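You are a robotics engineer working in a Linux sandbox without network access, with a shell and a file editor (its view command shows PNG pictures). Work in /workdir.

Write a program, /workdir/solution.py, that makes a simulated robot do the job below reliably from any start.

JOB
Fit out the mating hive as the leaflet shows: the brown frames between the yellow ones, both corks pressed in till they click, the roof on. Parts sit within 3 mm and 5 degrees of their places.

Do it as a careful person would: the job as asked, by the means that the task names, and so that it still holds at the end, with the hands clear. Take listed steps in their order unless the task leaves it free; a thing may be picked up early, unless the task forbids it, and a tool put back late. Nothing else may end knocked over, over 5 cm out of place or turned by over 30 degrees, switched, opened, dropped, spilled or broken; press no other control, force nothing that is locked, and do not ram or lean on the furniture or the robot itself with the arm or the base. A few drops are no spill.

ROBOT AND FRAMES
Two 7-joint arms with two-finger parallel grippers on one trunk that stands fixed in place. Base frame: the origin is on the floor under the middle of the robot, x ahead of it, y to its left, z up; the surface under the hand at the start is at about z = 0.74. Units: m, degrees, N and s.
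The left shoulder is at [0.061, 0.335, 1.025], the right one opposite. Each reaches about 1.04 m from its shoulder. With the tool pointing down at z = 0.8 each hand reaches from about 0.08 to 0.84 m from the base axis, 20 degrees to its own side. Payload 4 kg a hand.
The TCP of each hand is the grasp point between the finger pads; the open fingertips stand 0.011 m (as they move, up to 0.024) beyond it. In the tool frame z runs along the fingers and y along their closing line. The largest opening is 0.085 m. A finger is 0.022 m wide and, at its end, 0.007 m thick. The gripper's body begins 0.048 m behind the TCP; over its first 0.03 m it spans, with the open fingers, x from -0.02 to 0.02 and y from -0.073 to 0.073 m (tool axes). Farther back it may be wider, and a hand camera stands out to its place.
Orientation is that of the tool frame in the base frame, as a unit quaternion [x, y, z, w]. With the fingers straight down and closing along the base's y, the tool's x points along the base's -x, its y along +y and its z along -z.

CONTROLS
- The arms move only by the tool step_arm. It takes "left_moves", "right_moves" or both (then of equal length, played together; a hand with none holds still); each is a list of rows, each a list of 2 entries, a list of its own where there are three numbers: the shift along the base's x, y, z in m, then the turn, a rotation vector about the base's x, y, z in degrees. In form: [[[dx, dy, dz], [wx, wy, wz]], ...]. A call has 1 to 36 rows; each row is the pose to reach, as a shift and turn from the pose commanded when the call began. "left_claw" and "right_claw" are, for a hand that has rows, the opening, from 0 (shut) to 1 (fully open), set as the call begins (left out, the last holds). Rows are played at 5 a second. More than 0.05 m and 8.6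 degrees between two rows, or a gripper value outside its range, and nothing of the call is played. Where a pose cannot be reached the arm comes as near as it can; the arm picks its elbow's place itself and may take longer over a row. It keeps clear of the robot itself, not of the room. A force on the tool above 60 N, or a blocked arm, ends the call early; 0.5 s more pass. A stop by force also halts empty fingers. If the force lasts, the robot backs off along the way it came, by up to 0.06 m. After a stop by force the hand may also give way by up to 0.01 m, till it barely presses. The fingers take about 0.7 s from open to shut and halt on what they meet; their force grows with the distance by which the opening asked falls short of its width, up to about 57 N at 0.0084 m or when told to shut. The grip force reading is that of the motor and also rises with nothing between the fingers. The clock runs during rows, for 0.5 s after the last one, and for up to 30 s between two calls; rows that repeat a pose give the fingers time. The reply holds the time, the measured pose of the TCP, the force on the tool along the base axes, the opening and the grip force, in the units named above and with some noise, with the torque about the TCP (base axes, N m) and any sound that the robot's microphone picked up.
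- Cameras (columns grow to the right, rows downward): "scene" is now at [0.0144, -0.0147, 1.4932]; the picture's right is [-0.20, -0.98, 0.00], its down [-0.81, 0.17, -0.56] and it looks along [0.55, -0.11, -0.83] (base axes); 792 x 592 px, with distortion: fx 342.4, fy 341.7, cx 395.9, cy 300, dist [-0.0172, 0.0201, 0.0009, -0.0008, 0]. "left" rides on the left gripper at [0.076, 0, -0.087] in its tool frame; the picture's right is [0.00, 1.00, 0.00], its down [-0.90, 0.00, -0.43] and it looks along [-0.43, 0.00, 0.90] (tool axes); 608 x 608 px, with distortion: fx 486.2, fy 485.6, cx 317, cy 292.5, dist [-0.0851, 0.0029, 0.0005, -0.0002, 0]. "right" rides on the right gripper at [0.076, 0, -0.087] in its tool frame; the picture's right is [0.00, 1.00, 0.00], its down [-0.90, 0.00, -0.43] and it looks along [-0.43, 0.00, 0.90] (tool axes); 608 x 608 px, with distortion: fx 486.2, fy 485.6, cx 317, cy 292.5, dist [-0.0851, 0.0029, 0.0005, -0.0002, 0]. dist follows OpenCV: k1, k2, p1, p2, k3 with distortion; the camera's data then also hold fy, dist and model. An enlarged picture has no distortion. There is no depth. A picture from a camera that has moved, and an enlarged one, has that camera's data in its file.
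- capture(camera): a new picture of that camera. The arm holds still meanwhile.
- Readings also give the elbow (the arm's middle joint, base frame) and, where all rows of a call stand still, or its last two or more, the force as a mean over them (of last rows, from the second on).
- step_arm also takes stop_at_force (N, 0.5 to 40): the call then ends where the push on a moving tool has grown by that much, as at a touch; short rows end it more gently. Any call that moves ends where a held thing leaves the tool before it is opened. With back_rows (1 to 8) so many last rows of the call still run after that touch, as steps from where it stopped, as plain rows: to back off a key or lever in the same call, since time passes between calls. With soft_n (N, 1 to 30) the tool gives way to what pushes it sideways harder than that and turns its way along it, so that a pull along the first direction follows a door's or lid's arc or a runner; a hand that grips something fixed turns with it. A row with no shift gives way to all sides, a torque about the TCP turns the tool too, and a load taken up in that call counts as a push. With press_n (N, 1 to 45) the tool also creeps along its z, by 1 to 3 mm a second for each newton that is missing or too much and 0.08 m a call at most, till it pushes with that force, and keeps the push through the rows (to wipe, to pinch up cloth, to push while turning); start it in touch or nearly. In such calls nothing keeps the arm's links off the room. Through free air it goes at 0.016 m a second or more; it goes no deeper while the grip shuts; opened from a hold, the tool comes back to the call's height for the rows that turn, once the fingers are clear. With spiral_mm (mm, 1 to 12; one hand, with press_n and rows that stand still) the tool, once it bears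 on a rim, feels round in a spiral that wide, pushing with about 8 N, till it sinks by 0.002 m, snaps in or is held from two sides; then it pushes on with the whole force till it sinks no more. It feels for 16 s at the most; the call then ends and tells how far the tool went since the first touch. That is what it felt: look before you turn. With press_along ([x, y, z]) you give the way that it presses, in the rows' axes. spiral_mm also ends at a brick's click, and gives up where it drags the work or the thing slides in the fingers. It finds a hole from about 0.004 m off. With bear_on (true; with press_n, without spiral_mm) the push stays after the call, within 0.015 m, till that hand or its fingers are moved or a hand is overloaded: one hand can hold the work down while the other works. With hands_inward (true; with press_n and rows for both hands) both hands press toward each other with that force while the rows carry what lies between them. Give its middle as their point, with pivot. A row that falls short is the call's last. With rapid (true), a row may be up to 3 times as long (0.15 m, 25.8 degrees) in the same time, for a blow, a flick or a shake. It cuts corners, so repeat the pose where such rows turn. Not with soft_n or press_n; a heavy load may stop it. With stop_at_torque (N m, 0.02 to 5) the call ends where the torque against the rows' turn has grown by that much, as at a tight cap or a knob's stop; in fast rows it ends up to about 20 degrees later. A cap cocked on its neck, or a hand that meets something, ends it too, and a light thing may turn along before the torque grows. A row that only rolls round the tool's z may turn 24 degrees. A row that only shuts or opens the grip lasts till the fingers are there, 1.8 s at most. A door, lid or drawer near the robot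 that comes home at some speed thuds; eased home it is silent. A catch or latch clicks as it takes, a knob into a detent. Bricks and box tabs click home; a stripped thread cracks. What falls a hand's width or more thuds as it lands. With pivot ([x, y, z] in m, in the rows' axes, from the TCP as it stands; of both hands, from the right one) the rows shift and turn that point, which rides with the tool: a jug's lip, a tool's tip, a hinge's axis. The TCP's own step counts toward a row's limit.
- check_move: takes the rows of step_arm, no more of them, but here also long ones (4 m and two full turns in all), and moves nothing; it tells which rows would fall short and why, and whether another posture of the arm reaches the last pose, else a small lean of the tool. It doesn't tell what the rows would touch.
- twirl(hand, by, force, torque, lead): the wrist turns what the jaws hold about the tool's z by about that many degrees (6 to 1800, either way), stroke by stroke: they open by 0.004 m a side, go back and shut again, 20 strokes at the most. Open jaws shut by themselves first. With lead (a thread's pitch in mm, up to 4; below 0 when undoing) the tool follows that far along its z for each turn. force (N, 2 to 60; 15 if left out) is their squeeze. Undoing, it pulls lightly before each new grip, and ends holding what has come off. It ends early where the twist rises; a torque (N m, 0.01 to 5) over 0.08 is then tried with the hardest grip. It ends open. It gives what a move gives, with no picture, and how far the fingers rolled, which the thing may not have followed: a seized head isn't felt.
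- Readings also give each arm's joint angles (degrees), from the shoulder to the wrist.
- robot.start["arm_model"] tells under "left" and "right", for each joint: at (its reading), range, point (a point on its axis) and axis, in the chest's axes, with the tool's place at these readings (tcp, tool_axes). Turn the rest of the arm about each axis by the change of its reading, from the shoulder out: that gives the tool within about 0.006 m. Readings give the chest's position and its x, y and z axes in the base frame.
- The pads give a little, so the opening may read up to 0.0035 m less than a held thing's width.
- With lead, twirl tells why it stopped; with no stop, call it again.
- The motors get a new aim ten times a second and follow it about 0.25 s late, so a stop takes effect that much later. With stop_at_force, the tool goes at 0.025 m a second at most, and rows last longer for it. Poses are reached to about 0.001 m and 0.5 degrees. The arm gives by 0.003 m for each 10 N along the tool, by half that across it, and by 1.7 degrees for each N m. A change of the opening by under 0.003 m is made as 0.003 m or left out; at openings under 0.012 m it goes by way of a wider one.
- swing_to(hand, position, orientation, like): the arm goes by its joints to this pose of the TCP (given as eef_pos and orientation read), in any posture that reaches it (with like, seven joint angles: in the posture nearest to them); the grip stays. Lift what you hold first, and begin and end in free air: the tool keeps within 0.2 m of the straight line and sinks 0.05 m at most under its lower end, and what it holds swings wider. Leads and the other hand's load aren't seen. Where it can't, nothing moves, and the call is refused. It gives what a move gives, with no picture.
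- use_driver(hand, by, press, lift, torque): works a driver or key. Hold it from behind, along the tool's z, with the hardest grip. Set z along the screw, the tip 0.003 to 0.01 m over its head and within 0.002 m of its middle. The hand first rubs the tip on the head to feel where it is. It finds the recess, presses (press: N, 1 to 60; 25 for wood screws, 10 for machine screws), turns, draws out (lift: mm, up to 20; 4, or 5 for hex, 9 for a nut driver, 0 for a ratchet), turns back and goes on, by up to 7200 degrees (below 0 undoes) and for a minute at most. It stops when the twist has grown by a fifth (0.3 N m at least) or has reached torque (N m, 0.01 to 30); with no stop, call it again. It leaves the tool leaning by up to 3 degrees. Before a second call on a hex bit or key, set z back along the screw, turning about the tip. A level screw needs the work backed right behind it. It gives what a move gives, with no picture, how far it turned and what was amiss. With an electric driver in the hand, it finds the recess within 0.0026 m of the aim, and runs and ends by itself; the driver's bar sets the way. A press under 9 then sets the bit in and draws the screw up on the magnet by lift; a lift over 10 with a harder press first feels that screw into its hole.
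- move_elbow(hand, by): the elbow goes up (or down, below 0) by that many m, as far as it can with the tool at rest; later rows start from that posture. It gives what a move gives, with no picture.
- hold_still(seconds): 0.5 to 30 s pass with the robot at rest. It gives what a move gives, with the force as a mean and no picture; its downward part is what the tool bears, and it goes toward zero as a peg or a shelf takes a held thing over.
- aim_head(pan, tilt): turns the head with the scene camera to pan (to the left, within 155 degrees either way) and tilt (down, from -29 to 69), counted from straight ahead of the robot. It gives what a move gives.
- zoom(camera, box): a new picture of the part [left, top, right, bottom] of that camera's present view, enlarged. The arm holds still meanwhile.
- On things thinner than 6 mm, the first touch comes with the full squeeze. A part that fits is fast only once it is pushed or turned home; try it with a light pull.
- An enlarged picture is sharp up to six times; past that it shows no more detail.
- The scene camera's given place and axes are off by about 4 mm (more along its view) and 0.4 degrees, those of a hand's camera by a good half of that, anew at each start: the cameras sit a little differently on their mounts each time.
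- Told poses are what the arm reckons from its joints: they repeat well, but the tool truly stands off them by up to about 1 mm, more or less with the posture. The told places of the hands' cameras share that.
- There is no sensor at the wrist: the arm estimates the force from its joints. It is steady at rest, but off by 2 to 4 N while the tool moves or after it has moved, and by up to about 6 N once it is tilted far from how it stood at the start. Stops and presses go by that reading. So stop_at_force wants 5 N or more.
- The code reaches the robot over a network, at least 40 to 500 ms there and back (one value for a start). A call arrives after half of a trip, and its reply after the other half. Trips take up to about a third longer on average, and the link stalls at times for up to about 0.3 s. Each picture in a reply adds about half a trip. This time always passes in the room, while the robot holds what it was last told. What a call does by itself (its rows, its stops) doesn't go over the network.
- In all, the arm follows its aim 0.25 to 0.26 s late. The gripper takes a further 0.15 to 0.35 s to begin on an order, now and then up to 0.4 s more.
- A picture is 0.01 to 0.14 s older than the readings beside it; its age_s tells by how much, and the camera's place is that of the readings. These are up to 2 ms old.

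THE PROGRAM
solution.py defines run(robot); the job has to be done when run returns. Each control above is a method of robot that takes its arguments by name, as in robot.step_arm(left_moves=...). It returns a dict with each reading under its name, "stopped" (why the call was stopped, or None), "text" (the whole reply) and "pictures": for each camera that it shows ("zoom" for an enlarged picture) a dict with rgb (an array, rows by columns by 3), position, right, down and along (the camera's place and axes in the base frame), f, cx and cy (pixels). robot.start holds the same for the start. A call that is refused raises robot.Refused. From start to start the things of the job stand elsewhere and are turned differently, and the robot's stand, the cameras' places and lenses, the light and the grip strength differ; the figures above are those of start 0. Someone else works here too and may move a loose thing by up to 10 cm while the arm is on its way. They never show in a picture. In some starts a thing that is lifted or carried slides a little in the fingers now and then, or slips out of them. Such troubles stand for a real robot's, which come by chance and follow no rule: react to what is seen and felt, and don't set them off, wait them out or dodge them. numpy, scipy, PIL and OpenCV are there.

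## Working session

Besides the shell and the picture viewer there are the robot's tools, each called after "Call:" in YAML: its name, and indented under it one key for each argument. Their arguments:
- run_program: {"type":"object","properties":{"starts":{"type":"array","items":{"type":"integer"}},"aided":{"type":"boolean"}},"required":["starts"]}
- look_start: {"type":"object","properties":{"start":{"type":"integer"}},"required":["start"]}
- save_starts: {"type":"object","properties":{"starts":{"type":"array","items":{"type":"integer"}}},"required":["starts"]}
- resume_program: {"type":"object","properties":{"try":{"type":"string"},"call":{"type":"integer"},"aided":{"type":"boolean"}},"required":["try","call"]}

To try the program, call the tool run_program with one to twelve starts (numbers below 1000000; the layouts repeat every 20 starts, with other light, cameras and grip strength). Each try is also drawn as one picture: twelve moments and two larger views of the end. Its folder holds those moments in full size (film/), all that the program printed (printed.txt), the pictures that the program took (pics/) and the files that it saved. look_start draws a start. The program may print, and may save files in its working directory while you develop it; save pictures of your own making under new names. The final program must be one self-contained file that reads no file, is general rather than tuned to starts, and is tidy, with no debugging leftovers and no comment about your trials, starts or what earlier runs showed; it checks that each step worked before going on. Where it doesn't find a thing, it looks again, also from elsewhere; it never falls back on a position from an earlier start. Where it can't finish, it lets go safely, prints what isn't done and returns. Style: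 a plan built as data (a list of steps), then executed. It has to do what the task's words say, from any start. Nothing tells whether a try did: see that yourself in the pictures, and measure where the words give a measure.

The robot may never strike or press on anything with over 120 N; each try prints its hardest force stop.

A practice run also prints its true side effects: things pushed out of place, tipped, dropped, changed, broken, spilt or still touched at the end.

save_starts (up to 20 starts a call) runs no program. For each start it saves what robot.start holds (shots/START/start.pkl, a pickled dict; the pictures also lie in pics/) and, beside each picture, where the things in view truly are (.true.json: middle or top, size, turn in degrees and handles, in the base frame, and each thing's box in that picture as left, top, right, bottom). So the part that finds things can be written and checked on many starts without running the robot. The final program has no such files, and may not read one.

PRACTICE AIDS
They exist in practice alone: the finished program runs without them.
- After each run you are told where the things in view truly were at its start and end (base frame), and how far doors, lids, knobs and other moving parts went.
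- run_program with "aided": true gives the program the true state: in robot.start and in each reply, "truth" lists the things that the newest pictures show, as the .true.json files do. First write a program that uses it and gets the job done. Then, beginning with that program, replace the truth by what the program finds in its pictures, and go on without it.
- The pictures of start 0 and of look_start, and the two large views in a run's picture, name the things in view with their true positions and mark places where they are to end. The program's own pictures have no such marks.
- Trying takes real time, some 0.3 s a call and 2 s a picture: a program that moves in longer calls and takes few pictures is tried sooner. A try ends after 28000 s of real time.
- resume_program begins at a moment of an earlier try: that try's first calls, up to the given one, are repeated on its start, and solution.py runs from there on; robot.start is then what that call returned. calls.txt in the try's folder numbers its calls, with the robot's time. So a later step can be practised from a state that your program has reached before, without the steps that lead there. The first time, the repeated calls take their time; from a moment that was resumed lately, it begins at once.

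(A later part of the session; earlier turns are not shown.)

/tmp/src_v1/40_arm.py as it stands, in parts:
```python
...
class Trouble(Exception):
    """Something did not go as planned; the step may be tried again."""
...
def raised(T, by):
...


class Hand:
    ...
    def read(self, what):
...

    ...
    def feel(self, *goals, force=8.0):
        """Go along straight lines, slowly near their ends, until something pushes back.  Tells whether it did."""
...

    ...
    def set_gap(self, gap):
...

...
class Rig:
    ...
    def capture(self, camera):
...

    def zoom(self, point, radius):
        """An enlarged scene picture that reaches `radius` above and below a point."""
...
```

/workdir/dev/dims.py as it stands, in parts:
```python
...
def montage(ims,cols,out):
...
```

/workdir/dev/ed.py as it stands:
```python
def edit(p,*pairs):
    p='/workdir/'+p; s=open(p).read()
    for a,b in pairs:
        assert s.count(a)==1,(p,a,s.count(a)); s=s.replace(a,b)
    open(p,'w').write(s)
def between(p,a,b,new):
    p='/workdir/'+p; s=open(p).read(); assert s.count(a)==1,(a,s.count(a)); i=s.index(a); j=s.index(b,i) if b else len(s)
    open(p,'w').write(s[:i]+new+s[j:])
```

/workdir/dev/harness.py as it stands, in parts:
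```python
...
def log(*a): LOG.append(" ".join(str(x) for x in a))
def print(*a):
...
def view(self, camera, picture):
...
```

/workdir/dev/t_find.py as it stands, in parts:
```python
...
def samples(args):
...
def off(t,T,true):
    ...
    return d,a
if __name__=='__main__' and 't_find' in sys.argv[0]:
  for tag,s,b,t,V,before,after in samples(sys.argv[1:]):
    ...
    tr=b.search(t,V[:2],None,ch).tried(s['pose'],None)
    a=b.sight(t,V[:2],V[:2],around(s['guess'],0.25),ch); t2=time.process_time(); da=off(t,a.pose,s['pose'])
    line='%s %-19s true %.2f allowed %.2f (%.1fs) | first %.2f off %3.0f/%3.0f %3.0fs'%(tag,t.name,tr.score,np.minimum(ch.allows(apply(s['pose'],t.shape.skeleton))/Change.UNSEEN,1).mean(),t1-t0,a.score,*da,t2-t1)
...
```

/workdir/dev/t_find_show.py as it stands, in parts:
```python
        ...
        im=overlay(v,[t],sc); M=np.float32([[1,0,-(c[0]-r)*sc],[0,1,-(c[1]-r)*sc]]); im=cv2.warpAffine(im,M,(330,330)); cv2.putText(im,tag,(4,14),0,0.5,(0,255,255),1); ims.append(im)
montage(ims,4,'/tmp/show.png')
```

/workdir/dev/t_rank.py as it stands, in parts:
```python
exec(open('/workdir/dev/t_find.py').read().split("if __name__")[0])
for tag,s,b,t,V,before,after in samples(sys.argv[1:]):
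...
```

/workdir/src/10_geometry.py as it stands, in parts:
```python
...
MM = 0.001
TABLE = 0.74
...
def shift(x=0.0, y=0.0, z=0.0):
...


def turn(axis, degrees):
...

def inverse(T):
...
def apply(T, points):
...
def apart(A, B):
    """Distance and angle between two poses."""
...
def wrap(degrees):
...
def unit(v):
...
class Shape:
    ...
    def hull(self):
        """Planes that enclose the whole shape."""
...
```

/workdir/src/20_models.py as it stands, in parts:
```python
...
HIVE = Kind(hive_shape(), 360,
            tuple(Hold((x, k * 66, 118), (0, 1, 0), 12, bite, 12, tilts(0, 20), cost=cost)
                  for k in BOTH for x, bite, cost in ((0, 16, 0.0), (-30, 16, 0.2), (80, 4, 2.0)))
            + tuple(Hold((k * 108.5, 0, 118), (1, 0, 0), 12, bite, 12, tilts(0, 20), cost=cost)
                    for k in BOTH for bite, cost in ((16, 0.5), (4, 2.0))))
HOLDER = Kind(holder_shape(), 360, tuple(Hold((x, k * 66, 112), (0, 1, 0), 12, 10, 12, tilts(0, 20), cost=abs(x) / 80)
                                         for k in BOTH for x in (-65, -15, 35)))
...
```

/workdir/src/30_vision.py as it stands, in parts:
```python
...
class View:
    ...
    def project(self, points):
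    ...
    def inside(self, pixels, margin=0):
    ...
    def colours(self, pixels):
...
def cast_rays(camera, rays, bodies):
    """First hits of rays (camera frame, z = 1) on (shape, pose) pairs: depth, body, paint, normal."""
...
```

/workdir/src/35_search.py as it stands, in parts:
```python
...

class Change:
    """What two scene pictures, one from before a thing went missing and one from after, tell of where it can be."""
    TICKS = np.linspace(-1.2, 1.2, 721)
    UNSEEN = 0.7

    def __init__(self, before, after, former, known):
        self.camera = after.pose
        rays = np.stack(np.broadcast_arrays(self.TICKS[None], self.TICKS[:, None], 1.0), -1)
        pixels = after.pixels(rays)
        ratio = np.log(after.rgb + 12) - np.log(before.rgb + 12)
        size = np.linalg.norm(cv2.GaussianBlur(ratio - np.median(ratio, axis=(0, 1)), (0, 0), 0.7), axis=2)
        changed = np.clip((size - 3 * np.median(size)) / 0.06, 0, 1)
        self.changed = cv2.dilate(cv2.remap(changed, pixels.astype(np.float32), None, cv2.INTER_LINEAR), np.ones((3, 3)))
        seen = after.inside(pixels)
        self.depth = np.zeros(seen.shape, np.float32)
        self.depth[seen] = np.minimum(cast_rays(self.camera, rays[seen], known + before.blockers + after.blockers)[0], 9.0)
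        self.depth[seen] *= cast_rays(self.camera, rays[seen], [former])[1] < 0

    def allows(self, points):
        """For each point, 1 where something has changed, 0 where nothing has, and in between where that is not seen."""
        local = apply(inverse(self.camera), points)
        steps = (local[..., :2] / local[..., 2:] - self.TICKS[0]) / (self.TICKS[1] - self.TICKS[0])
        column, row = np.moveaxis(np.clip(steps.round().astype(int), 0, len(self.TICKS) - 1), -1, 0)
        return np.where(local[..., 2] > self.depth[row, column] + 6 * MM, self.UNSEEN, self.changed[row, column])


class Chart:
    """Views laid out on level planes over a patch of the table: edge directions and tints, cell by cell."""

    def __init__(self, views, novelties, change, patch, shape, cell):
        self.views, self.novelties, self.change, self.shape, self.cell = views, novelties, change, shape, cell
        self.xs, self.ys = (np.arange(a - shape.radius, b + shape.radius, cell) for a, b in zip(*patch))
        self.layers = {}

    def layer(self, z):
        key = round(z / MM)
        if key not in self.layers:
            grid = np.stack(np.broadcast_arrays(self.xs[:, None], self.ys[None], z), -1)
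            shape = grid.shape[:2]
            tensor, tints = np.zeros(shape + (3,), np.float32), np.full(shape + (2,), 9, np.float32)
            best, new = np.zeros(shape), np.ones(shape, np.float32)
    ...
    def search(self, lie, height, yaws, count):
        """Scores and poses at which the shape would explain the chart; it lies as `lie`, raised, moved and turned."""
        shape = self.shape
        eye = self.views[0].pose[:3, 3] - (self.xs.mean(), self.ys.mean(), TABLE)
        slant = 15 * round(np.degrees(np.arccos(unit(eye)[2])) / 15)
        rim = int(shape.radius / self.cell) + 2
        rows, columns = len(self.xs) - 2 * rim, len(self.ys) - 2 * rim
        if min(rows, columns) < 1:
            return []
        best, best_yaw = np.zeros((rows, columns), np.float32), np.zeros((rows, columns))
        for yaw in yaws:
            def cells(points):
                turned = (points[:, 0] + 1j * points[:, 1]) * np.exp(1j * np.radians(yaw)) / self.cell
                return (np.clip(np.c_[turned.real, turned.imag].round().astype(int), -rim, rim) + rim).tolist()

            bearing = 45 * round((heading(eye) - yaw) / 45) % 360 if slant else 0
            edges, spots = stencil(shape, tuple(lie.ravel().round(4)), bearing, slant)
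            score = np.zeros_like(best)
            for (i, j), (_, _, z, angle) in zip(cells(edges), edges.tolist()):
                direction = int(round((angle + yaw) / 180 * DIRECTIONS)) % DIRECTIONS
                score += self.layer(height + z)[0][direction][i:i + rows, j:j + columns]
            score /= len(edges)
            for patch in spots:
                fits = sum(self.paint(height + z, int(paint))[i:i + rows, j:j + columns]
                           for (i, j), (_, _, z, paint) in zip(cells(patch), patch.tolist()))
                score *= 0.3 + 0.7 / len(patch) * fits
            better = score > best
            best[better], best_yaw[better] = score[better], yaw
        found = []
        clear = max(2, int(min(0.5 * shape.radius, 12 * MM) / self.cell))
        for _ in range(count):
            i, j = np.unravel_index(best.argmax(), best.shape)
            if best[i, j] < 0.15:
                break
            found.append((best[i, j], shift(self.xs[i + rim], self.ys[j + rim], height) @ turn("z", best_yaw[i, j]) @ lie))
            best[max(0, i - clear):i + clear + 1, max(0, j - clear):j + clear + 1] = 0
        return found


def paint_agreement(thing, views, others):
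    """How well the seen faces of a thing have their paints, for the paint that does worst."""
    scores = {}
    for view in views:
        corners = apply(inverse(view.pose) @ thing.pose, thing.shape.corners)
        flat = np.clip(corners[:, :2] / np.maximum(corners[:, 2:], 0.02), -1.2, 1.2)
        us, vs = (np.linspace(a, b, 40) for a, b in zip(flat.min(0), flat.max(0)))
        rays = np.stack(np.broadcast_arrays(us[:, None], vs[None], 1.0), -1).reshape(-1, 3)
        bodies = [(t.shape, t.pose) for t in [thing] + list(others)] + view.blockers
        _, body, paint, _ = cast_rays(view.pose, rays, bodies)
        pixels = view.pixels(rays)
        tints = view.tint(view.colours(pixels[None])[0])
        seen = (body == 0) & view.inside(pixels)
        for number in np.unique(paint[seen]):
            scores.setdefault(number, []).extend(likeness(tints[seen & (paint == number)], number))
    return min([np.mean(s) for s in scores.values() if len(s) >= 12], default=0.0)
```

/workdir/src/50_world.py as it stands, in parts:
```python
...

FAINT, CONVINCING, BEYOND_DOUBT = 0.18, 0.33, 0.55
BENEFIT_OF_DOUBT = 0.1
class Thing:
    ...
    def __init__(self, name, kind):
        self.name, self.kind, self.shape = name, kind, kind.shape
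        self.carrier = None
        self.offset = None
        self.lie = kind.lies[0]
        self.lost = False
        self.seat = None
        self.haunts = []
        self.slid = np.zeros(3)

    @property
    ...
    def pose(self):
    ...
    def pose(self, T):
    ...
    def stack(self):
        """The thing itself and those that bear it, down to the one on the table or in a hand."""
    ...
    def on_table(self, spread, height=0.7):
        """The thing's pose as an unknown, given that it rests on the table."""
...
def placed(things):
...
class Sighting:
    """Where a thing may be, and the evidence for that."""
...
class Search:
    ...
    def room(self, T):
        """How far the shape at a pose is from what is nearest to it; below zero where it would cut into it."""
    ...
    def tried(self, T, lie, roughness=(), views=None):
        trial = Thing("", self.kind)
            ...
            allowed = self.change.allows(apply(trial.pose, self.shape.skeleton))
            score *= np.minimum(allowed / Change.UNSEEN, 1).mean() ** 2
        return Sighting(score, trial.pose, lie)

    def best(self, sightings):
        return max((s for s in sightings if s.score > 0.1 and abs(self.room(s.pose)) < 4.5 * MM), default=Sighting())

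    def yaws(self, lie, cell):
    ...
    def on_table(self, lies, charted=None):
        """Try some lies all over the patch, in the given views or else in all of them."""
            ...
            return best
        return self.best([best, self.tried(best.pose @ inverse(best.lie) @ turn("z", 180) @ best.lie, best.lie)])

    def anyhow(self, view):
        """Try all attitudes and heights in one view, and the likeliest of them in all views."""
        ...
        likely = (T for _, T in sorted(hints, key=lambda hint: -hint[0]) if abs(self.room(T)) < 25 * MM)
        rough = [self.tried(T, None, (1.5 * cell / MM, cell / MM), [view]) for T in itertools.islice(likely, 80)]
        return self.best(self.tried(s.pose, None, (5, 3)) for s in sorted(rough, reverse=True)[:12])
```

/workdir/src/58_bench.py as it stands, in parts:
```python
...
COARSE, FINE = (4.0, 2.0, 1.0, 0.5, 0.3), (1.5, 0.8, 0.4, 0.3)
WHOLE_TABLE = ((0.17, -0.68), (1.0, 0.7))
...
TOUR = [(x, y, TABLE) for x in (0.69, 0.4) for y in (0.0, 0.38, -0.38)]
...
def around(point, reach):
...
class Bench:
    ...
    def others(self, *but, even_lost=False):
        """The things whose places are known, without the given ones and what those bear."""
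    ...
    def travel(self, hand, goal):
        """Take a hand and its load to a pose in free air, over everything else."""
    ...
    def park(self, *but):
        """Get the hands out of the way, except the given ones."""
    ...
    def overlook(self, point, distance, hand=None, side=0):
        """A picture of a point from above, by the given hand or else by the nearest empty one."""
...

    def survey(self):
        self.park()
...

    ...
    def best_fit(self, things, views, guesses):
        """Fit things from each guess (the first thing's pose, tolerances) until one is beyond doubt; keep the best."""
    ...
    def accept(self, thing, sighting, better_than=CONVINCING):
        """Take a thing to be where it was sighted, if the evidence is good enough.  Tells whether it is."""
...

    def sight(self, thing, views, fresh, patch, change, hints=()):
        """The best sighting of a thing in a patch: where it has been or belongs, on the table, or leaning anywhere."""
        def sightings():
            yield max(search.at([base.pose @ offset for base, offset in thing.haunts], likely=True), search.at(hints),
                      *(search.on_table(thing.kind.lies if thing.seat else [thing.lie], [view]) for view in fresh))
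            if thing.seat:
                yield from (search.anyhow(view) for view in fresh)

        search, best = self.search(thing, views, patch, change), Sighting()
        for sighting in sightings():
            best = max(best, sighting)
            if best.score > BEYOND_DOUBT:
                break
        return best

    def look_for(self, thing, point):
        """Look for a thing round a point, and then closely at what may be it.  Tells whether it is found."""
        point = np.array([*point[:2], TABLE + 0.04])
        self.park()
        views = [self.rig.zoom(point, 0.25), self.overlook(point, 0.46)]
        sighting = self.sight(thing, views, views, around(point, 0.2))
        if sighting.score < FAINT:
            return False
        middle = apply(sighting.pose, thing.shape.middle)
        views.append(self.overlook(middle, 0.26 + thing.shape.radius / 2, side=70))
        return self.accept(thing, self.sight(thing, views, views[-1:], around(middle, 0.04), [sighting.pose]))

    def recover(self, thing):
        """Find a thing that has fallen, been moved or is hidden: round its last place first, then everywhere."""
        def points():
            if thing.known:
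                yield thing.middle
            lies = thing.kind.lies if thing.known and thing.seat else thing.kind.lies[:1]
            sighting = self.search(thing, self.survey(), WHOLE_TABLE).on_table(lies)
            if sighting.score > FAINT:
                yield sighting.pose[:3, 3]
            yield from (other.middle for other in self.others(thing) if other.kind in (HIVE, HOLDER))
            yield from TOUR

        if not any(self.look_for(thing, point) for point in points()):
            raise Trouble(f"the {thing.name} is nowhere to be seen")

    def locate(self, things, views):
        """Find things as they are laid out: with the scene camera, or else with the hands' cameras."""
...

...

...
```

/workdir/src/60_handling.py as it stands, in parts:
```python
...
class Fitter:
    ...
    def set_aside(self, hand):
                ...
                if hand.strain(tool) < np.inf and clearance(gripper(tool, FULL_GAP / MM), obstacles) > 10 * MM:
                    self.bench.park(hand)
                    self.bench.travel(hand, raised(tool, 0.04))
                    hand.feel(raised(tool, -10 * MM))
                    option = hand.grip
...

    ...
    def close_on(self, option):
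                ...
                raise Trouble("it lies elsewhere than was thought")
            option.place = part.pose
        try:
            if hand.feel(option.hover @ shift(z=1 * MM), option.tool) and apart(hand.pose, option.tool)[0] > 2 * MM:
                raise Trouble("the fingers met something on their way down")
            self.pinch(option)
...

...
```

```bash
cd /workdir && cat > /tmp/e.py <<'EOF'
exec(open('dev/ed.py').read())
between('src/35_search.py','class Change:','class Chart:','''class Change:
    """What two scene pictures, one from before a thing went missing and one from after, tell of where it can be."""
    TICKS = np.linspace(-1.2, 1.2, 721)
    UNSEEN = 0.7

    def __init__(self, before, after, former, known):
        def spread(picture, how):
            return how(picture, np.ones((3, 3), np.uint8))

        self.camera = after.pose
        rays = np.stack(np.broadcast_arrays(self.TICKS[None], self.TICKS[:, None], 1.0), -1)
        pixels = after.pixels(rays)
        seen = after.inside(pixels, 2)
        old, new = (np.log(view.colours(pixels) + 12) for view in (before, after))
        old += np.median((new - old)[seen], axis=0)
        size = np.linalg.norm(new - old, axis=2)
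        noise = 3 * np.median(size[seen])
        self.changed = spread(np.clip((size - noise) / 0.06, 0, 1), cv2.dilate)

        self.depth, masked = np.zeros(seen.shape), np.ones(seen.shape, np.uint8)
        masked[seen] = cast_rays(self.camera, rays[seen], [former] + before.blockers + after.blockers)[1] >= 0
        self.depth[seen] = np.minimum(cast_rays(self.camera, rays[seen], known)[0],
                                      (TABLE - self.camera[2, 3]) / np.minimum(rays[seen] @ self.camera[2, :3], -0.3))
        self.depth[cv2.dilate(masked, np.ones((5, 5), np.uint8)) > 0] = 0

        beyond = np.maximum(new - spread(old, cv2.dilate), spread(old, cv2.erode) - new).max(2)
        sharpness = [np.linalg.norm(spread(log, cv2.dilate) - spread(log, cv2.erode), axis=2) for log in (new, new - old)]
        fresh = (beyond > noise + 0.03) & (np.minimum(*sharpness) > 0.2) & (self.depth > 0)
        self.marks = (rays * self.depth[..., None])[fresh]
        self.marks = apply(self.camera, self.marks[np.random.default_rng(0).permutation(len(self.marks))[:300]])
        self.weight = fresh.sum() / max(len(self.marks), 1)

    def allows(self, points):
        """For each point, 1 where something has changed, 0 where nothing has, and in between where that is not seen."""
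        local = apply(inverse(self.camera), points)
        steps = (local[..., :2] / local[..., 2:] - self.TICKS[0]) / (self.TICKS[1] - self.TICKS[0])
        column, row = np.moveaxis(np.clip(steps.round().astype(int), 0, len(self.TICKS) - 1), -1, 0)
        return np.where(local[..., 2] > self.depth[row, column] + 6 * MM, self.UNSEEN, self.changed[row, column])

    def explained_by(self, shape, T):
        """The share of the new edges that lie within the outline of a shape."""
        eye = apply(inverse(T), self.camera[:3, 3])
        slope = (self.marks - self.camera[:3, 3]) @ (T[:3, :3] @ shape.hull[:, :3].T)
        at = (5 * MM - shape.hull[:, :3] @ eye - shape.hull[:, 3]) / np.where(slope == 0, 1e-9, slope)
        within = np.where(slope < 0, at, 0).max(1) < np.where(slope < 0, 1.02, np.minimum(at, 1.02)).min(1)
        return (self.weight * within.sum() + 15) / (self.weight * len(within) + 15)

    def centres(self, radius):
        """The places at which there are many new edges, the most first."""
        marks = self.marks
        while self.weight * len(marks) > 15:
            rays = unit(marks - self.camera[:3, 3])
            near = np.linalg.norm(rays[:, None] - rays, axis=2) * np.linalg.norm(marks - self.camera[:3, 3], axis=1) < 1.5 * radius
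            group = near[near.sum(1).argmax()]
            if self.weight * group.sum() > 15:
                yield marks[group].mean(0)
            marks = marks[~group]


''')
edit('src/35_search.py',
('''        best, best_yaw = np.zeros((rows, columns), np.float32), np.zeros((rows, columns))
''','''        found, clear = [], max(2, int(min(0.5 * shape.radius, 12 * MM) / self.cell))
'''),
('score = np.zeros_like(best)','score = np.zeros((rows, columns), np.float32)'))
between('src/35_search.py','            better = score > best','def paint_agreement','''            for _ in range(count):
                i, j = np.unravel_index(score.argmax(), score.shape)
                if score[i, j] < 0.15:
                    break
                T = shift(self.xs[i + rim], self.ys[j + rim], height) @ turn("z", yaw) @ lie
                found.append((score[i, j] * (0.3 + 0.7 * self.change.explained_by(shape, T) if self.change else 1), yaw, T))
                score[max(0, i - clear):i + clear + 1, max(0, j - clear):j + clear + 1] = 0
        best = []
        for score, yaw, T in sorted(found, key=lambda hint: -hint[0]):
            if all(abs(wrap(yaw - other)) > 25 or np.abs(T - U)[:2, 3].max() > clear * self.cell for _, other, U in best):
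                best.append((score, yaw, T))
            if len(best) == count:
                break
        return [(score, T) for score, _, T in best]


''')
edit('src/50_world.py',
('''            score *= np.minimum(allowed / Change.UNSEEN, 1).mean() ** 2
''','''            score *= np.minimum(allowed / Change.UNSEEN, 1).mean() ** 2
            score *= min(1.0, 0.6 + 0.5 * self.change.explained_by(self.shape, trial.pose))
'''))
EOF
python3 /tmp/e.py
cat > dev/t_change.py <<'EOF'
exec(open('/workdir/dev/t_find.py').read().split("if __name__")[0])
ims=[]
for tag,s,b,t,V,before,after in samples(sys.argv[1:]):
    ch=Change(before,after,(t.shape,s['old']),placed(b.others(t))); mid=apply(s['pose'],t.shape.middle)
    print(tag,t.name,'marks %.0f'%(ch.weight*len(ch.marks)),'explained %.2f'%ch.explained_by(t.shape,s['pose']),[np.round((c-mid)/MM).astype(int).tolist() for c in ch.centres(t.shape.radius)][:4])
    im=after.rgb[:,:,::-1].astype(np.uint8).copy()
    for p in after.project(ch.marks): cv2.circle(im,tuple(p.astype(int).tolist()),3,(255,255,0),-1)
    im=cv2.resize(im,(330,245),interpolation=cv2.INTER_AREA); cv2.putText(im,tag,(4,14),0,0.5,(0,255,255),1); ims.append(im)
montage(ims,4,'/tmp/show.png')
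EOF
export OMP_NUM_THREADS=1 OPENBLAS_NUM_THREADS=1;  python3 dev/t_change.py 014_start13 014_start15 2>&1 | tail -24 | cut -c1-170
```

```text
start13:0 entrance gate marks 376 explained 0.82 [[0, 3, -9], [-53, 83, 10]]
start13:1 queen grid marks 701 explained 0.65 [[39, 3, 0], [-29, 219, 39], [-73, 384, 68]]
start13:2 feeder marks 1025 explained 0.80 [[39, -3, -40]]
start13:3 float marks 19 explained 0.65 []
start13:4 first yellow frame marks 1042 explained 0.87 [[-4, 2, -12], [-122, 444, -5]]
start13:5 second yellow frame marks 1757 explained 0.75 [[34, 25, -67], [-68, 189, -118], [93, -73, -83]]
start13:6 crown board marks 2078 explained 0.15 [[-29, 196, 77], [-66, -86, -12]]
start13:7 first cork marks 275 explained 0.81 [[0, 0, -13]]
start13:8 second cork marks 213 explained 0.85 [[0, 1, -11]]
start13:9 roof marks 5070 explained 0.61 [[103, 14, -7], [333, 72, 48]]
start15:0 entrance gate marks 392 explained 0.78 [[1, 3, -5]]
start15:1 feeder marks 627 explained 0.86 [[6, 4, -48]]
start15:2 float marks 403 explained 0.81 [[12, 23, -11]]
start15:3 first brown frame marks 862 explained 0.54 [[44, 7, -32], [6, 325, -71]]
start15:4 second brown frame marks 4580 explained 0.23 [[-218, -99, 30], [-5, 8, -9], [-247, 43, -44], [-146, -193, 59]]
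start15:5 first yellow frame marks 1 explained 0.94 []
start15:6 second yellow frame marks 1152 explained 0.58 [[34, -10, -81], [62, 321, -127]]
start15:7 crown board marks 1106 explained 0.15 [[-87, 104, 54]]
start15:8 first cork marks 4 explained 0.79 []
start15:9 second cork marks 372 explained 0.50 [[2, -1, -16], [-25, 115, -15], [-17, -40, 0], [-88, -46, -2]]
start15:10 roof marks 2802 explained 0.71 [[37, 14, -83], [-274, 173, -127]]
```

View /tmp/show.png

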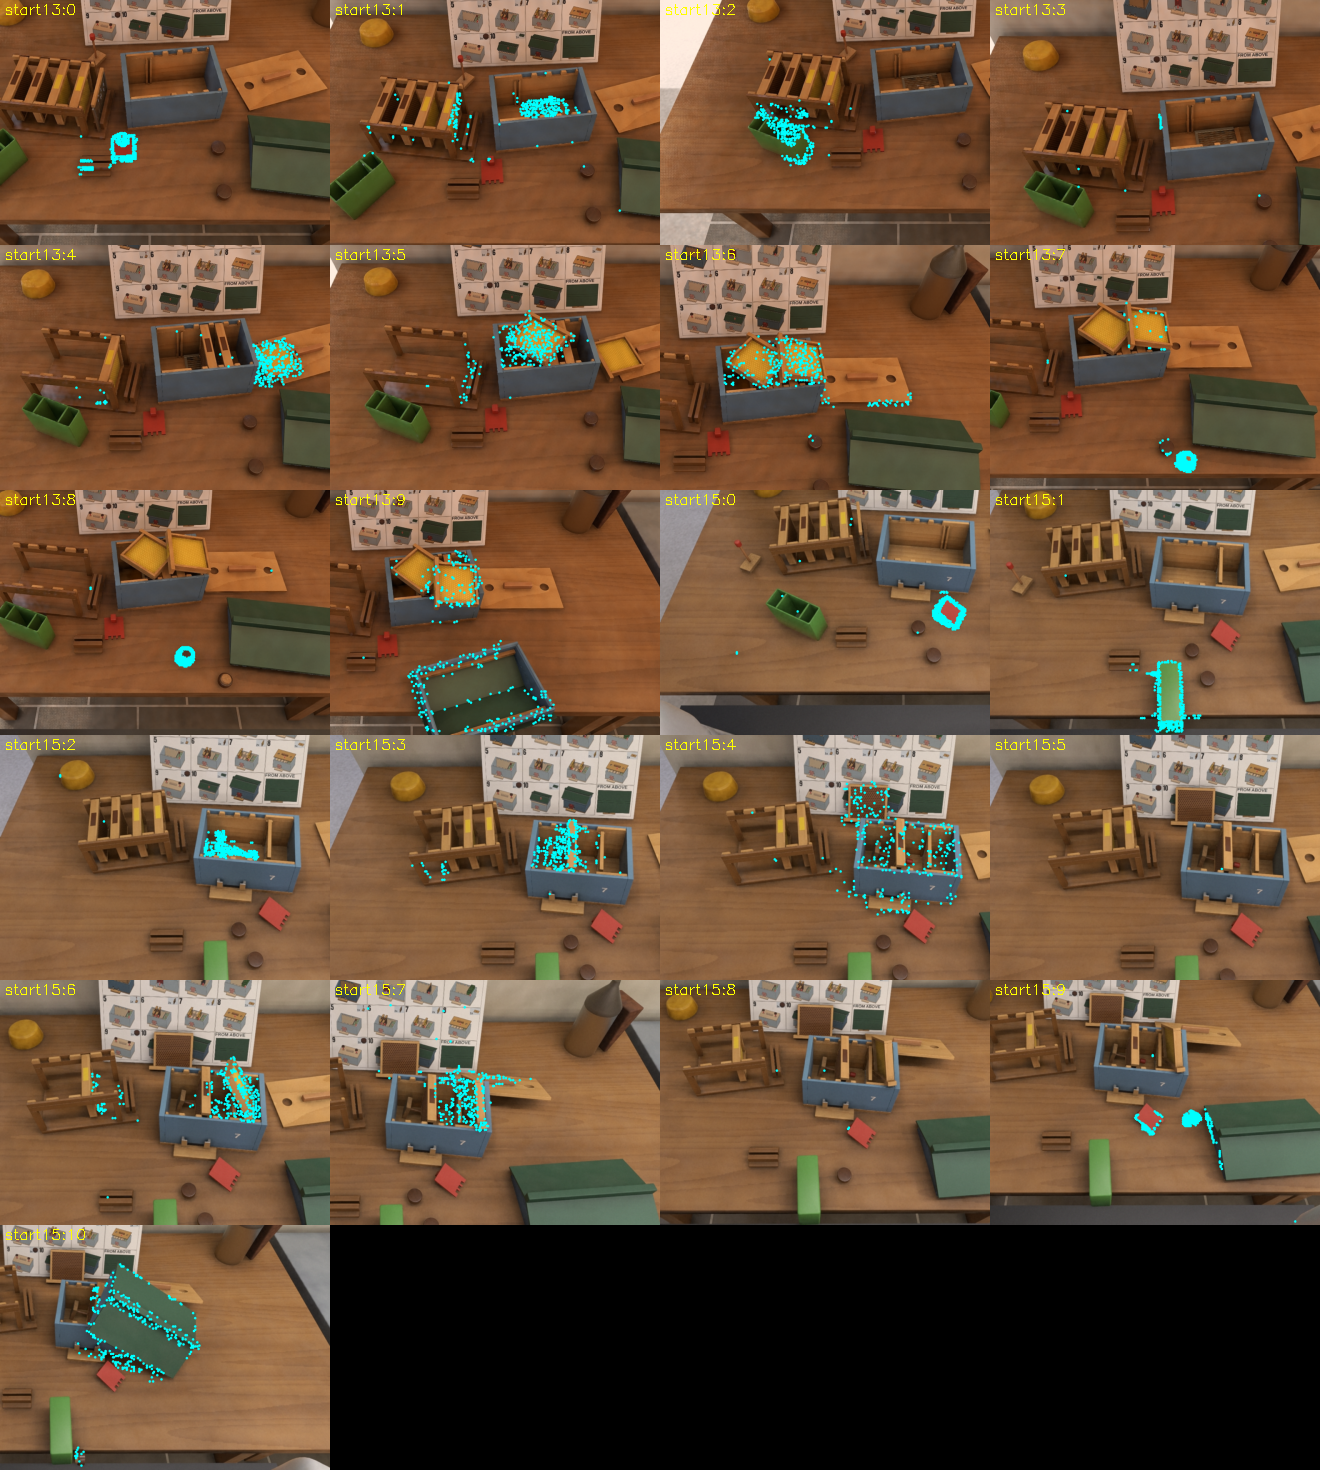

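```bash
cd /workdir && cat > /tmp/e.py <<'EOF'
exec(open('dev/ed.py').read())
between('src/58_bench.py','    def sight(self','    def locate(self','''    def sight(self, thing, views, fresh, patch, change, hints=()):
        """The best sighting of a thing in a patch: where it has been or belongs, on the table, or leaning anywhere."""
        search = self.search(thing, views, patch, change)
        best = max(search.at([base.pose @ offset for base, offset in thing.haunts], likely=True),
                   *(search.on_table(thing.kind.lies if thing.seat else [thing.lie], [view]) for view in fresh))
        if best.score > BEYOND_DOUBT or not thing.seat:
            return best
        return max(best, search.at(hints), *(search.anyhow(view) for view in fresh))

    def look_for(self, thing, point, change):
        """Look for a thing round a point, and then closely at what may be it.  Gives the best sighting."""
        point = np.array([*point[:2], TABLE + 0.04])
        self.park()
        views = [self.rig.zoom(point, 0.22), self.overlook(point, 0.44)]
        for other in self.others(thing):
            if other.flat and np.linalg.norm(other.middle - point) < 0.25:
                self.best_fit([other], views, [(other.pose, FINE), (other.pose, COARSE)])
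        sighting = self.sight(thing, views, views, around(point, 0.18), change)
        if sighting.score < FAINT:
            return sighting
        middle = apply(sighting.pose, thing.shape.middle)
        views.append(self.overlook(middle, 0.26 + thing.shape.radius / 2, side=70))
        return self.sight(thing, views, views[-1:], around(middle, 0.04), change, [sighting.pose])

    def recover(self, thing):
        """Find a thing that has fallen, been moved or is hidden: at the likely places first, then everywhere."""
        def elsewhere():
            lies = thing.kind.lies if thing.known and thing.seat else thing.kind.lies[:1]
            sighting = self.search(thing, self.survey(), WHOLE_TABLE, change).on_table(lies)
            if sighting.score > FAINT:
                yield sighting.pose[:3, 3]
            yield from (other.middle for other in self.others(thing) if other.kind in (HIVE, HOLDER))
            yield from TOUR

        likely, change, best = [thing.middle] if thing.known else [], None, Sighting()
        if thing.backdrop:
            before, former = thing.backdrop
            change = Change(before, self.overview(), (thing.shape, former), placed(self.others(thing)))
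            likely = list(itertools.islice(change.centres(thing.shape.radius), 3)) + likely
        for number, point in enumerate(likely):
            if best.score < PLAIN and all(np.linalg.norm((point - other)[:2]) > 0.08 for other in likely[:number]):
                best = max(best, self.look_for(thing, point, change))
        if not self.accept(thing, best) and not any(self.accept(thing, self.look_for(thing, p, change)) for p in elsewhere()):
            raise Trouble(f"the {thing.name} is nowhere to be seen")

''')
edit('src/58_bench.py',('''    def survey(self):''','''    def overview(self):
        self.park()
        return self.rig.capture("scene")

    def survey(self):'''))
edit('src/50_world.py',
('FAINT, CONVINCING, BEYOND_DOUBT = 0.18, 0.33, 0.55','FAINT, CONVINCING, PLAIN, BEYOND_DOUBT = 0.18, 0.33, 0.44, 0.55'),
('''        self.haunts = []
''','''        self.haunts = []
        self.backdrop = None
'''),
('''        return max((s for s in sightings if s.score > 0.1 and abs(self.room(s.pose)) < 4.5 * MM), default=Sighting())
''','''        """The best of some sightings; one that floats, cuts into a neighbour or is a twin seen again counts less."""
        twins = [other.middle for other in self.others if abs(other.shape.radius - self.shape.radius) < 1 * MM]
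        sightings = [s for s in sightings if s.score > 0.1
                     and all(np.linalg.norm(apply(s.pose, self.shape.middle) - twin) > 15 * MM for twin in twins)]
        for sighting in sightings:
            sighting.score *= np.exp(-(max(abs(self.room(sighting.pose)) / MM - 3, 0) / 10) ** 2)
        return max(sightings, default=Sighting())
'''),
('return self.best([best, self.tried(best.pose @ inverse(best.lie) @ turn("z", 180) @ best.lie, best.lie)])',
 'return max(best, self.best([self.tried(best.pose @ inverse(best.lie) @ turn("z", 180) @ best.lie, best.lie)]))'))
edit('src/60_handling.py',
('''        self.bench.park(hand)
        hand.set_gap(option.opening * MM)
        self.bench.travel(hand, raised(option.hover''','''        before = self.bench.overview()
        hand.set_gap(option.opening * MM)
        self.bench.travel(hand, raised(option.hover'''),
('''            option.place = part.pose
        try:
            if hand.feel(option.hover @''','''            option.place = part.pose
        part.backdrop = before, part.pose
        try:
            if hand.feel(option.hover @'''))
EOF
python3 /tmp/e.py
python3 - <<'EOF'
s=open('/workdir/dev/t_find.py').read()
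s=s.replace("a=b.sight(t,V[:2],V[:2],around(s['guess'],0.25),ch)","[b.best_fit([o],V[:2],[(o.pose,FINE),(o.pose,COARSE)]) for o in b.others(t) if o.flat and np.linalg.norm(o.middle-s['guess'])<0.25]; cs=list(ch.centres(t.shape.radius))[:3]+[s['guess']]; c=min(cs,key=lambda c:np.linalg.norm((c-apply(s['pose'],t.shape.middle))[:2])); a=b.sight(t,V[:2],V[:2],around(c,0.18),ch)")
open('/workdir/dev/t_find.py','w').write(s)
EOF
export OMP_NUM_THREADS=1 OPENBLAS_NUM_THREADS=1
(timeout 570 python3 dev/t_find.py 014_start13:1,2,4,5,6,9 > /tmp/a.txt 2>&1 &) ; timeout 570 python3 dev/t_find.py 014_start15:2,3,4,6,7,10 > /tmp/b.txt 2>&1; sleep 5; tail -n 12 /tmp/a.txt /tmp/b.txt | cut -c1-150
```

```text
==> /tmp/a.txt <==
start13:1 queen grid          true 0.76 allowed 1.00 (0.2s) | first 0.53 off  64/176  47s MISSED
start13:2 feeder              true 0.42 allowed 1.00 (0.2s) | first 0.42 off   2/  0  54s | second 0.45 off   2/  0  21s OK
start13:4 first yellow frame  true 0.50 allowed 1.00 (0.2s) | first 0.49 off   1/  0  51s | second 0.52 off   0/  0  20s OK
start13:5 second yellow frame true 0.63 allowed 1.00 (0.2s) | first 0.63 off   0/  0  53s | second 0.62 off   0/  0  23s OK
start13:6 crown board         true 0.49 allowed 1.00 (0.2s) | first 0.44 off   1/  0  43s | second 0.47 off   0/  0  25s OK

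==> /tmp/b.txt <==
start15:2 float               true 0.49 allowed 1.00 (0.2s) | first 0.46 off   5/ 19  47s | second 0.37 off  15/ 85  17s BAD
start15:3 first brown frame   true 0.59 allowed 1.00 (0.2s) | first 0.59 off   1/  0  55s | second 0.61 off   1/  0  24s OK
start15:4 second brown frame  true 0.42 allowed 1.00 (0.2s) | first 0.46 off 212/148  51s MISSED
start15:6 second yellow frame true 0.56 allowed 1.00 (0.2s) | first 0.55 off   1/  0  51s | second 0.56 off   1/  0  21s OK
start15:7 crown board         true 0.45 allowed 1.00 (0.2s) | first 0.24 off 279/ 67  55s MISSED
start15:10 roof                true 0.62 allowed 1.00 (0.2s) | first 0.62 off   0/  0  67s | second 0.62 off   0/  0  29s OK
```

```bash
cd /workdir && cat > dev/t_rank.py <<'EOF'
exec(open('/workdir/dev/t_find.py').read().split("if __name__")[0])
exec(os.environ.get('PATCH',''))
for tag,s,b,t,V,before,after in samples(sys.argv[1:]):
    ch=Change(before,after,(t.shape,s['old']),placed(b.others(t))); true=s['pose']; mid=apply(true,t.shape.middle)
    S=b.search(t,V[:3],around(mid+0.03,0.18),ch); out='%s %-12s'%(tag,t.name[-12:])
    for v in V[:3]:
        if v is V[2]: S.patch=around(mid,0.04)
        cell=max(2*MM,t.shape.radius/16); chart=Chart([v],S.novelties,ch,S.patch,t.shape,cell)
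        H=sorted([h for lie in t.kind.attitudes for height in (0.0,0.042,0.084,0.126) for h in chart.search(lie,TABLE+height,S.yaws(lie,cell),2)],key=lambda h:-h[0])
        H=[h for h in H[:500] if abs(S.room(h[1]))<25*MM]
        near=[(i,sc,T) for i,(sc,T) in enumerate(H) if off(t,T,true)[0]<30 and off(t,T,true)[1]<20][:3]
        out+=' | top %.2f '%H[0][0]
        for i,sc,T in near[:2]:
            r=S.tried(T,None,(1.5*cell/MM,cell/MM),[v]); out+=' #%d %.2f (%.0f/%.0f)>%.2f(%.0f/%.0f)'%(i,sc,*off(t,T,true),r.score,*off(t,r.pose,true))
    print(out,flush=True)
EOF
export OMP_NUM_THREADS=1 OPENBLAS_NUM_THREADS=1
(timeout 570 python3 dev/t_rank.py 014_start13:1,5,9 014_start15:3 > /tmp/a.txt 2>&1 &) ; timeout 570 python3 dev/t_rank.py 014_start15:2,4,6,7 > /tmp/b.txt 2>&1; sleep 20; tail -n 16 /tmp/a.txt /tmp/b.txt | cut -c1-260
```

```text
==> /tmp/a.txt <==
start13:1 queen grid   | top 0.49  | top 0.63  #153 0.46 (5/15)>0.79(2/3) #233 0.43 (14/19)>0.69(6/14) | top 0.57  #46 0.48 (3/15)>0.79(0/1) #115 0.45 (12/19)>0.52(4/7)
start13:5 yellow frame | top 0.44  #3 0.43 (5/8)>0.74(0/0) #4 0.41 (29/15)>0.74(2/0) | top 0.42  #1 0.40 (20/18)>0.55(1/2) #5 0.39 (15/18)>0.55(0/1) | top 0.43  #2 0.41 (23/15)>0.61(0/0) #12 0.38 (4/1)>0.61(0/0)
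start13:9 roof         | top 0.16  | top 0.38  #0 0.38 (3/4)>0.40(2/1) #1 0.38 (11/13)>0.39(5/4) | top 0.38  #0 0.38 (1/4)>0.44(0/1) #1 0.34 (8/13)>0.44(0/1)
start15:3  brown frame | top 0.40  #114 0.33 (23/13)>0.45(16/14) #295 0.31 (21/12)>0.45(16/10) | top 0.46  #3 0.43 (16/7)>0.60(2/0) #26 0.40 (20/15)>0.55(5/3) | top 0.49  #10 0.46 (21/15)>0.59(4/4) #17 0.45 (18/7)>0.53(14/9)

==> /tmp/b.txt <==
start15:2 float        | top 0.56  #15 0.47 (13/2)>0.53(10/1) #26 0.46 (10/18)>0.51(12/19) | top 0.46  #3 0.42 (9/14)>0.40(9/10) #4 0.41 (8/18)>0.34(9/18) | top 0.46  #3 0.44 (10/17)>0.46(9/12) #5 0.42 (8/20)>0.40(10/16)
start15:4  brown frame | top 0.29  #0 0.29 (8/13)>0.51(3/9) #36 0.27 (13/14)>0.57(7/4) | top 0.28  #2 0.27 (6/5)>0.41(2/0) #8 0.26 (13/14)>0.41(2/0) | top 0.28  #13 0.23 (5/5)>0.30(0/0) #36 0.22 (9/9)>0.23(9/8)
start15:6 yellow frame | top 0.33  #119 0.25 (24/15)>0.53(9/1) #123 0.25 (27/15)>0.51(12/1) | top 0.39  #9 0.31 (9/18)>0.46(4/11) #39 0.28 (9/12)>0.57(2/1) | top 0.36  #18 0.30 (9/20)>0.40(9/19) #25 0.30 (8/3)>0.58(1/0)
start15:7 crown board  | top 0.44  | top 0.45  | top 0.22  #0 0.22 (7/5)>0.45(0/0) #1 0.22 (22/11)>0.45(0/0)
```

```bash
cd /workdir && cat > /tmp/e.py <<'EOF'
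exec(open('dev/ed.py').read())
between('src/35_search.py','        self.depth, masked =','        self.marks = (rays','''        def covered(bodies):
            mask = np.zeros(seen.shape, np.uint8)
            mask[seen] = cast_rays(self.camera, rays[seen], bodies)[1] >= 0
            return cv2.dilate(mask, np.ones((5, 5), np.uint8)) > 0

        self.depth = np.zeros(seen.shape)
        self.depth[seen] = np.minimum(cast_rays(self.camera, rays[seen], known)[0],
                                      (TABLE - self.camera[2, 3]) / np.minimum(rays[seen] @ self.camera[2, :3], -0.3))
        self.depth[covered(before.blockers + after.blockers)] = 0
        vacated = covered([former])

        beyond = np.maximum(new - spread(old, cv2.dilate), spread(old, cv2.erode) - new).max(2)
        sharpness = [np.linalg.norm(spread(log, cv2.dilate) - spread(log, cv2.erode), axis=2) for log in (new, new - old)]
        fresh = (beyond > noise + 0.03) & (np.minimum(*sharpness) > 0.2) & (self.depth > 0) & ~(vacated & covered(known))
        self.changed[vacated] = np.maximum(self.changed[vacated], self.UNSEEN)
''')
edit('src/35_search.py',('(0.3 + 0.7 * self.change.explained_by(shape, T) if','(0.5 + 0.5 * self.change.explained_by(shape, T) if'))
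edit('src/50_world.py',('min(1.0, 0.6 + 0.5 * self.change','min(1.0, 0.7 + 0.45 * self.change'),
('itertools.islice(likely, 80)','itertools.islice(likely, 220)'),
('''        return self.best(self.tried(s.pose, None, (5, 3)) for s in sorted(rough, reverse=True)[:12])''',
'''        distinct = []
        for sighting in sorted(rough, reverse=True):
            if all(np.any(np.array(apart(sighting.pose, T)) > (4 * MM, 3)) for T in distinct):
                distinct.append(sighting.pose)
        return self.best(self.tried(T, None, (5, 3)) for T in distinct[:16])'''))
EOF
python3 /tmp/e.py
export OMP_NUM_THREADS=1 OPENBLAS_NUM_THREADS=1
(timeout 570 python3 dev/t_find.py 014_start13:1,6,9 > /tmp/a.txt 2>&1 &) ; timeout 570 python3 dev/t_find.py 014_start15:2,4,7,8 > /tmp/b.txt 2>&1; sleep 25; tail -n 12 /tmp/a.txt /tmp/b.txt | cut -c1-150
```

```text
==> /tmp/a.txt <==
start13:1 queen grid          true 0.82 allowed 1.00 (0.3s) | first 0.59 off  37/ 37  69s | second 0.78 off   1/  1  33s OK
start13:6 crown board         true 0.60 allowed 1.00 (0.3s) | first 0.53 off   1/  0  62s | second 0.57 off   0/  0   4s OK

==> /tmp/b.txt <==
start15:2 float               true 0.49 allowed 1.00 (0.3s) | first 0.44 off   6/ 19  67s | second 0.48 off   2/  0  26s OK
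start15:4 second brown frame  true 0.47 allowed 1.00 (0.3s) | first 0.51 off 212/148  78s MISSED
start15:7 crown board         true 0.52 allowed 1.00 (0.3s) | first 0.29 off 201/162  75s MISSED
start15:8 first cork          true 0.20 allowed 1.00 (0.3s) | first 0.52 off 108/107  27s MISSED
```

```bash
cd /workdir && cat dev/t_fallen.py dev/t_plan.py
```

```text
exec(open('/workdir/dev/t_plan.py').read().split("if __name__")[0])
rng=np.random.default_rng(int(sys.argv[1])); N=int(sys.argv[2])
for name in sys.argv[3:]:
    name,_,which=name.partition(':'); name=name.replace('_',' ')
    for li,lie in enumerate(KINDS[name].lies):
        if which and str(li) not in which: continue
        res=[]; t0=time.time()
        for _ in range(N):
            s=int(rng.integers(20)); rig,b,th=world(s); p=th[name]
            for st in PLAN:
                if st.part==name: break
                q=th[st.part]; q.carrier=q.seat.base; q.pose=q.seat.pose
            a,z=p.middle[:2],p.seat.pose[:2,3]
            p.pass_to(None)
            while True:
                xy=a+(z-a)*rng.random()+rng.normal(0,0.05,2); p.offset=shift(*xy,TABLE)@turn('z',rng.uniform(0,360))@lie
                if clearance(placed([p]),placed(b.others(p)),False)>0.002: break
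            r=route(p,rig.hands,placed(b.others(p)),b.area)
            res.append(tell(r).split()[0 if r.then is None or tell(r)[0]!=' ' else 0] if r.then is None else (tell(r).split(' ')[0]+('C' if isinstance(r.then,Carry) else '') or 'D')+'%.0f'%r.cost)
            if r.then is None: m=make_room(p,rig.hands,b.others(p),b.laden,b.area,0.11); res[-1]='R%.0f/%.0f'%(m.cost,1000*np.linalg.norm(m.then[:3,3])) if m.first else 'NONE'
            if res[-1]=='NONE': res[-1]+='(%d:%.2f,%.2f,c%d)'%(s,*xy,1000*clearance(placed([p]),placed(b.others(p)),False))
        print(name,li,(-lie[2,:3]).round(1)+0,'%.0fs'%(time.time()-t0),' '.join(res),flush=True)
exec(open('/workdir/dev/lib.py').read())
NAMES={'mating hive':['hive'],'frame holder':['frame holder'],'foundation frame':['first yellow frame','second yellow frame'],'comb frame':['first brown frame','second brown frame'],'queen grid':['queen grid'],'syrup feeder':['feeder'],'feeder float':['float'],'entrance gate':['entrance gate'],'crown board':['crown board'],'hive roof':['roof'],'feed hole cork':['first cork','second cork'],'gate rest':['gate rest'],'leaflet':['leaflet']}
def world(s):
    rb=FakeRobot(); rb.start=pickle.load(open(f'/workdir/shots/{s}/start.pkl','rb')); rig=Rig(rb); th={}
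    for t in truth(s):
        n=[n for n in NAMES[t.name] if n not in th][0]; th[n]=o=Thing(n,KINDS[n]); o.offset=t.pose
    for st in PLAN: th[st.part].seat=Seat(th[st.base],pose(np.array(st.place)*MM),st.way_in)
    for n in th:
        if 'frame' in n and n!='frame holder' or n=='queen grid': th[n].pass_to(th['frame holder'])
    b=Bench(rig,list(th.values())); b.area=ConvexHull([t.middle[:2] for t in th.values() if t.name!='leaflet']).equations
    return rig,b,th
def d(o):
    if isinstance(o,Carry): return 'carry'+o.hand.name[0]+str(o.grasp.hold.point).replace(' ','')
    return '%s%d:%.1f+%.1f'%(o.hand.name[0],np.degrees(np.arccos(-o.tool[2,2].clip(-1,1)))+.5,o.strain,o.crowding)+('d%d'%(o.drop*1000) if o.drop else '')+(str(o.grasp.hold.point).replace(' ','') if o.grasp not in o.part.kind.grasps else '')
def tell(r):
    if r.then is None: return 'NONE'
    return ('H' if r.then.hand is not r.first.hand else '')+('T' if isinstance(r.then,Option) and not r.then.snug else '')+' %.1f '%r.cost+d(r.first)+' '+d(r.then)
if __name__=='__main__':
  for s in map(int,sys.argv[1:]):
    rig,b,th=world(s); out=[]; t0=time.time()
    for st in PLAN:
        p=th[st.part]; r=route(p,rig.hands,placed(b.others(p)),b.area)
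        if r.then is None:
            m=make_room(p,rig.hands,b.others(p),b.laden,b.area,0.11); out.append('ROOM %.1f %s %s %s'%(m.cost,m.first and m.first.part.name,m.first and d(m.first),m.first and (m.then[:2,3]*1000).round()))
        if r.cost>4 or st is PLAN[0]: out.append(p.name.split()[-1]+' '+tell(r))
        p.carrier=p.seat.base; p.pose=p.seat.pose
    print(s,'%.0fs'%(time.time()-t0),' | '.join(out),flush=True)
```

```bash
cd /workdir && export OMP_NUM_THREADS=1 OPENBLAS_NUM_THREADS=1
(timeout 570 python3 dev/t_fallen.py 1 6 feeder entrance_gate float first_cork > /tmp/a.txt 2>&1 &) ; timeout 570 python3 dev/t_fallen.py 2 6 first_brown_frame first_yellow_frame:01 queen_grid:01 crown_board:01 roof:01 > /tmp/b.txt 2>&1; sleep 2; tail -n 26 /tmp/a.txt /tmp/b.txt | cut -c1-170
```

```text
==> /tmp/a.txt <==
feeder 0 [ 0.  0. -1.] 3s D0 D1 D0 T4 D0 D0
feeder 1 [-1.  0.  0.] 31s NONE(9:0.38,0.27,c6) H5 H4 H5 NONE(13:0.38,0.25,c7) T7
feeder 2 [0. 0. 1.] 10s H4 H4 H4 H4 H4 H4
feeder 3 [ 0. -1.  0.] 9s H4 H4 H4 H6 H4 H4
entrance gate 0 [ 0.  -0.9 -0.4] 9s H3 H4 H4 H4 H4 H4
entrance gate 1 [0. 1. 0.] 4s D1 D1 D3 HC9 HC8 D3

==> /tmp/b.txt <==
first brown frame 0 [ 0.  0. -1.] 1s D0 D0 D1 D0 H4 D1
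first brown frame 1 [1. 0. 0.] 2s R6/35 H6 H4 H5 H4 H5
first brown frame 2 [0. 0. 1.] 2s H4 H6 H4 H4 H4 H4
first brown frame 3 [ 0.  -1.  -0.1] 1s H4 H4 H4 D2 H4 H4
first yellow frame 0 [ 0.  0. -1.] 9s D3 D4 D3 D5 D4 HC9
first yellow frame 1 [1. 0. 0.] 8s H8 H7 H7 H7 H7 H7
queen grid 0 [ 0.  0. -1.] 2s D1 D0 D0 D0 D0 HC9
queen grid 1 [1. 0. 0.] 17s R9/70 NONE(7:0.83,-0.05,c16) H7 H6 H5 NONE(2:0.77,0.05,c3)
crown board 0 [ 0.  0. -1.] 1s D0 D0 D0 D0 D1 D1
crown board 1 [0. 0. 1.] 22s NONE(16:0.73,-0.43,c27) NONE(17:0.60,-0.42,c30) NONE(12:0.78,-0.29,c26) NONE(0:0.66,-0.37,c10) NONE(3:0.71,-0.32,c30) NONE(2:0.79,-0.17,c12)
roof 0 [ 0.  0. -1.] 0s D0 D0 D0 D0 D1 D0
roof 1 [0.  0.5 0.9] 12s H5 H5 H5 H5 H5 H5
```

```bash
sleep 200; tail -n 26 /tmp/a.txt | cut -c1-170 | tail -n +6
```

```text
entrance gate 1 [0. 1. 0.] 4s D1 D1 D3 HC9 HC8 D3
entrance gate 2 [ 0.7 -0.7  0. ] 29s R7/70 H6 H5 H5 HC11 NONE(19:0.74,0.11,c7)
entrance gate 3 [-0.7 -0.7  0. ] 2s H5 H5 H6 H7 H5 H5
entrance gate 4 [0. 0. 1.] 3s H4 H4 H4 H4 H4 H6
float 0 [ 0.  0. -1.] 4s D0 D0 D0 D0 D0 D0
float 1 [1.  0.  0.1] 37s H4 H4 H4 H4 H4 H4
float 2 [ 0.  -1.   0.2] 108s H5 H4 HC10 H4 H4 HC9
float 3 [ 0.5 -0.8  0.3] 33s H5 H5 H4 H5 H4 H4
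```

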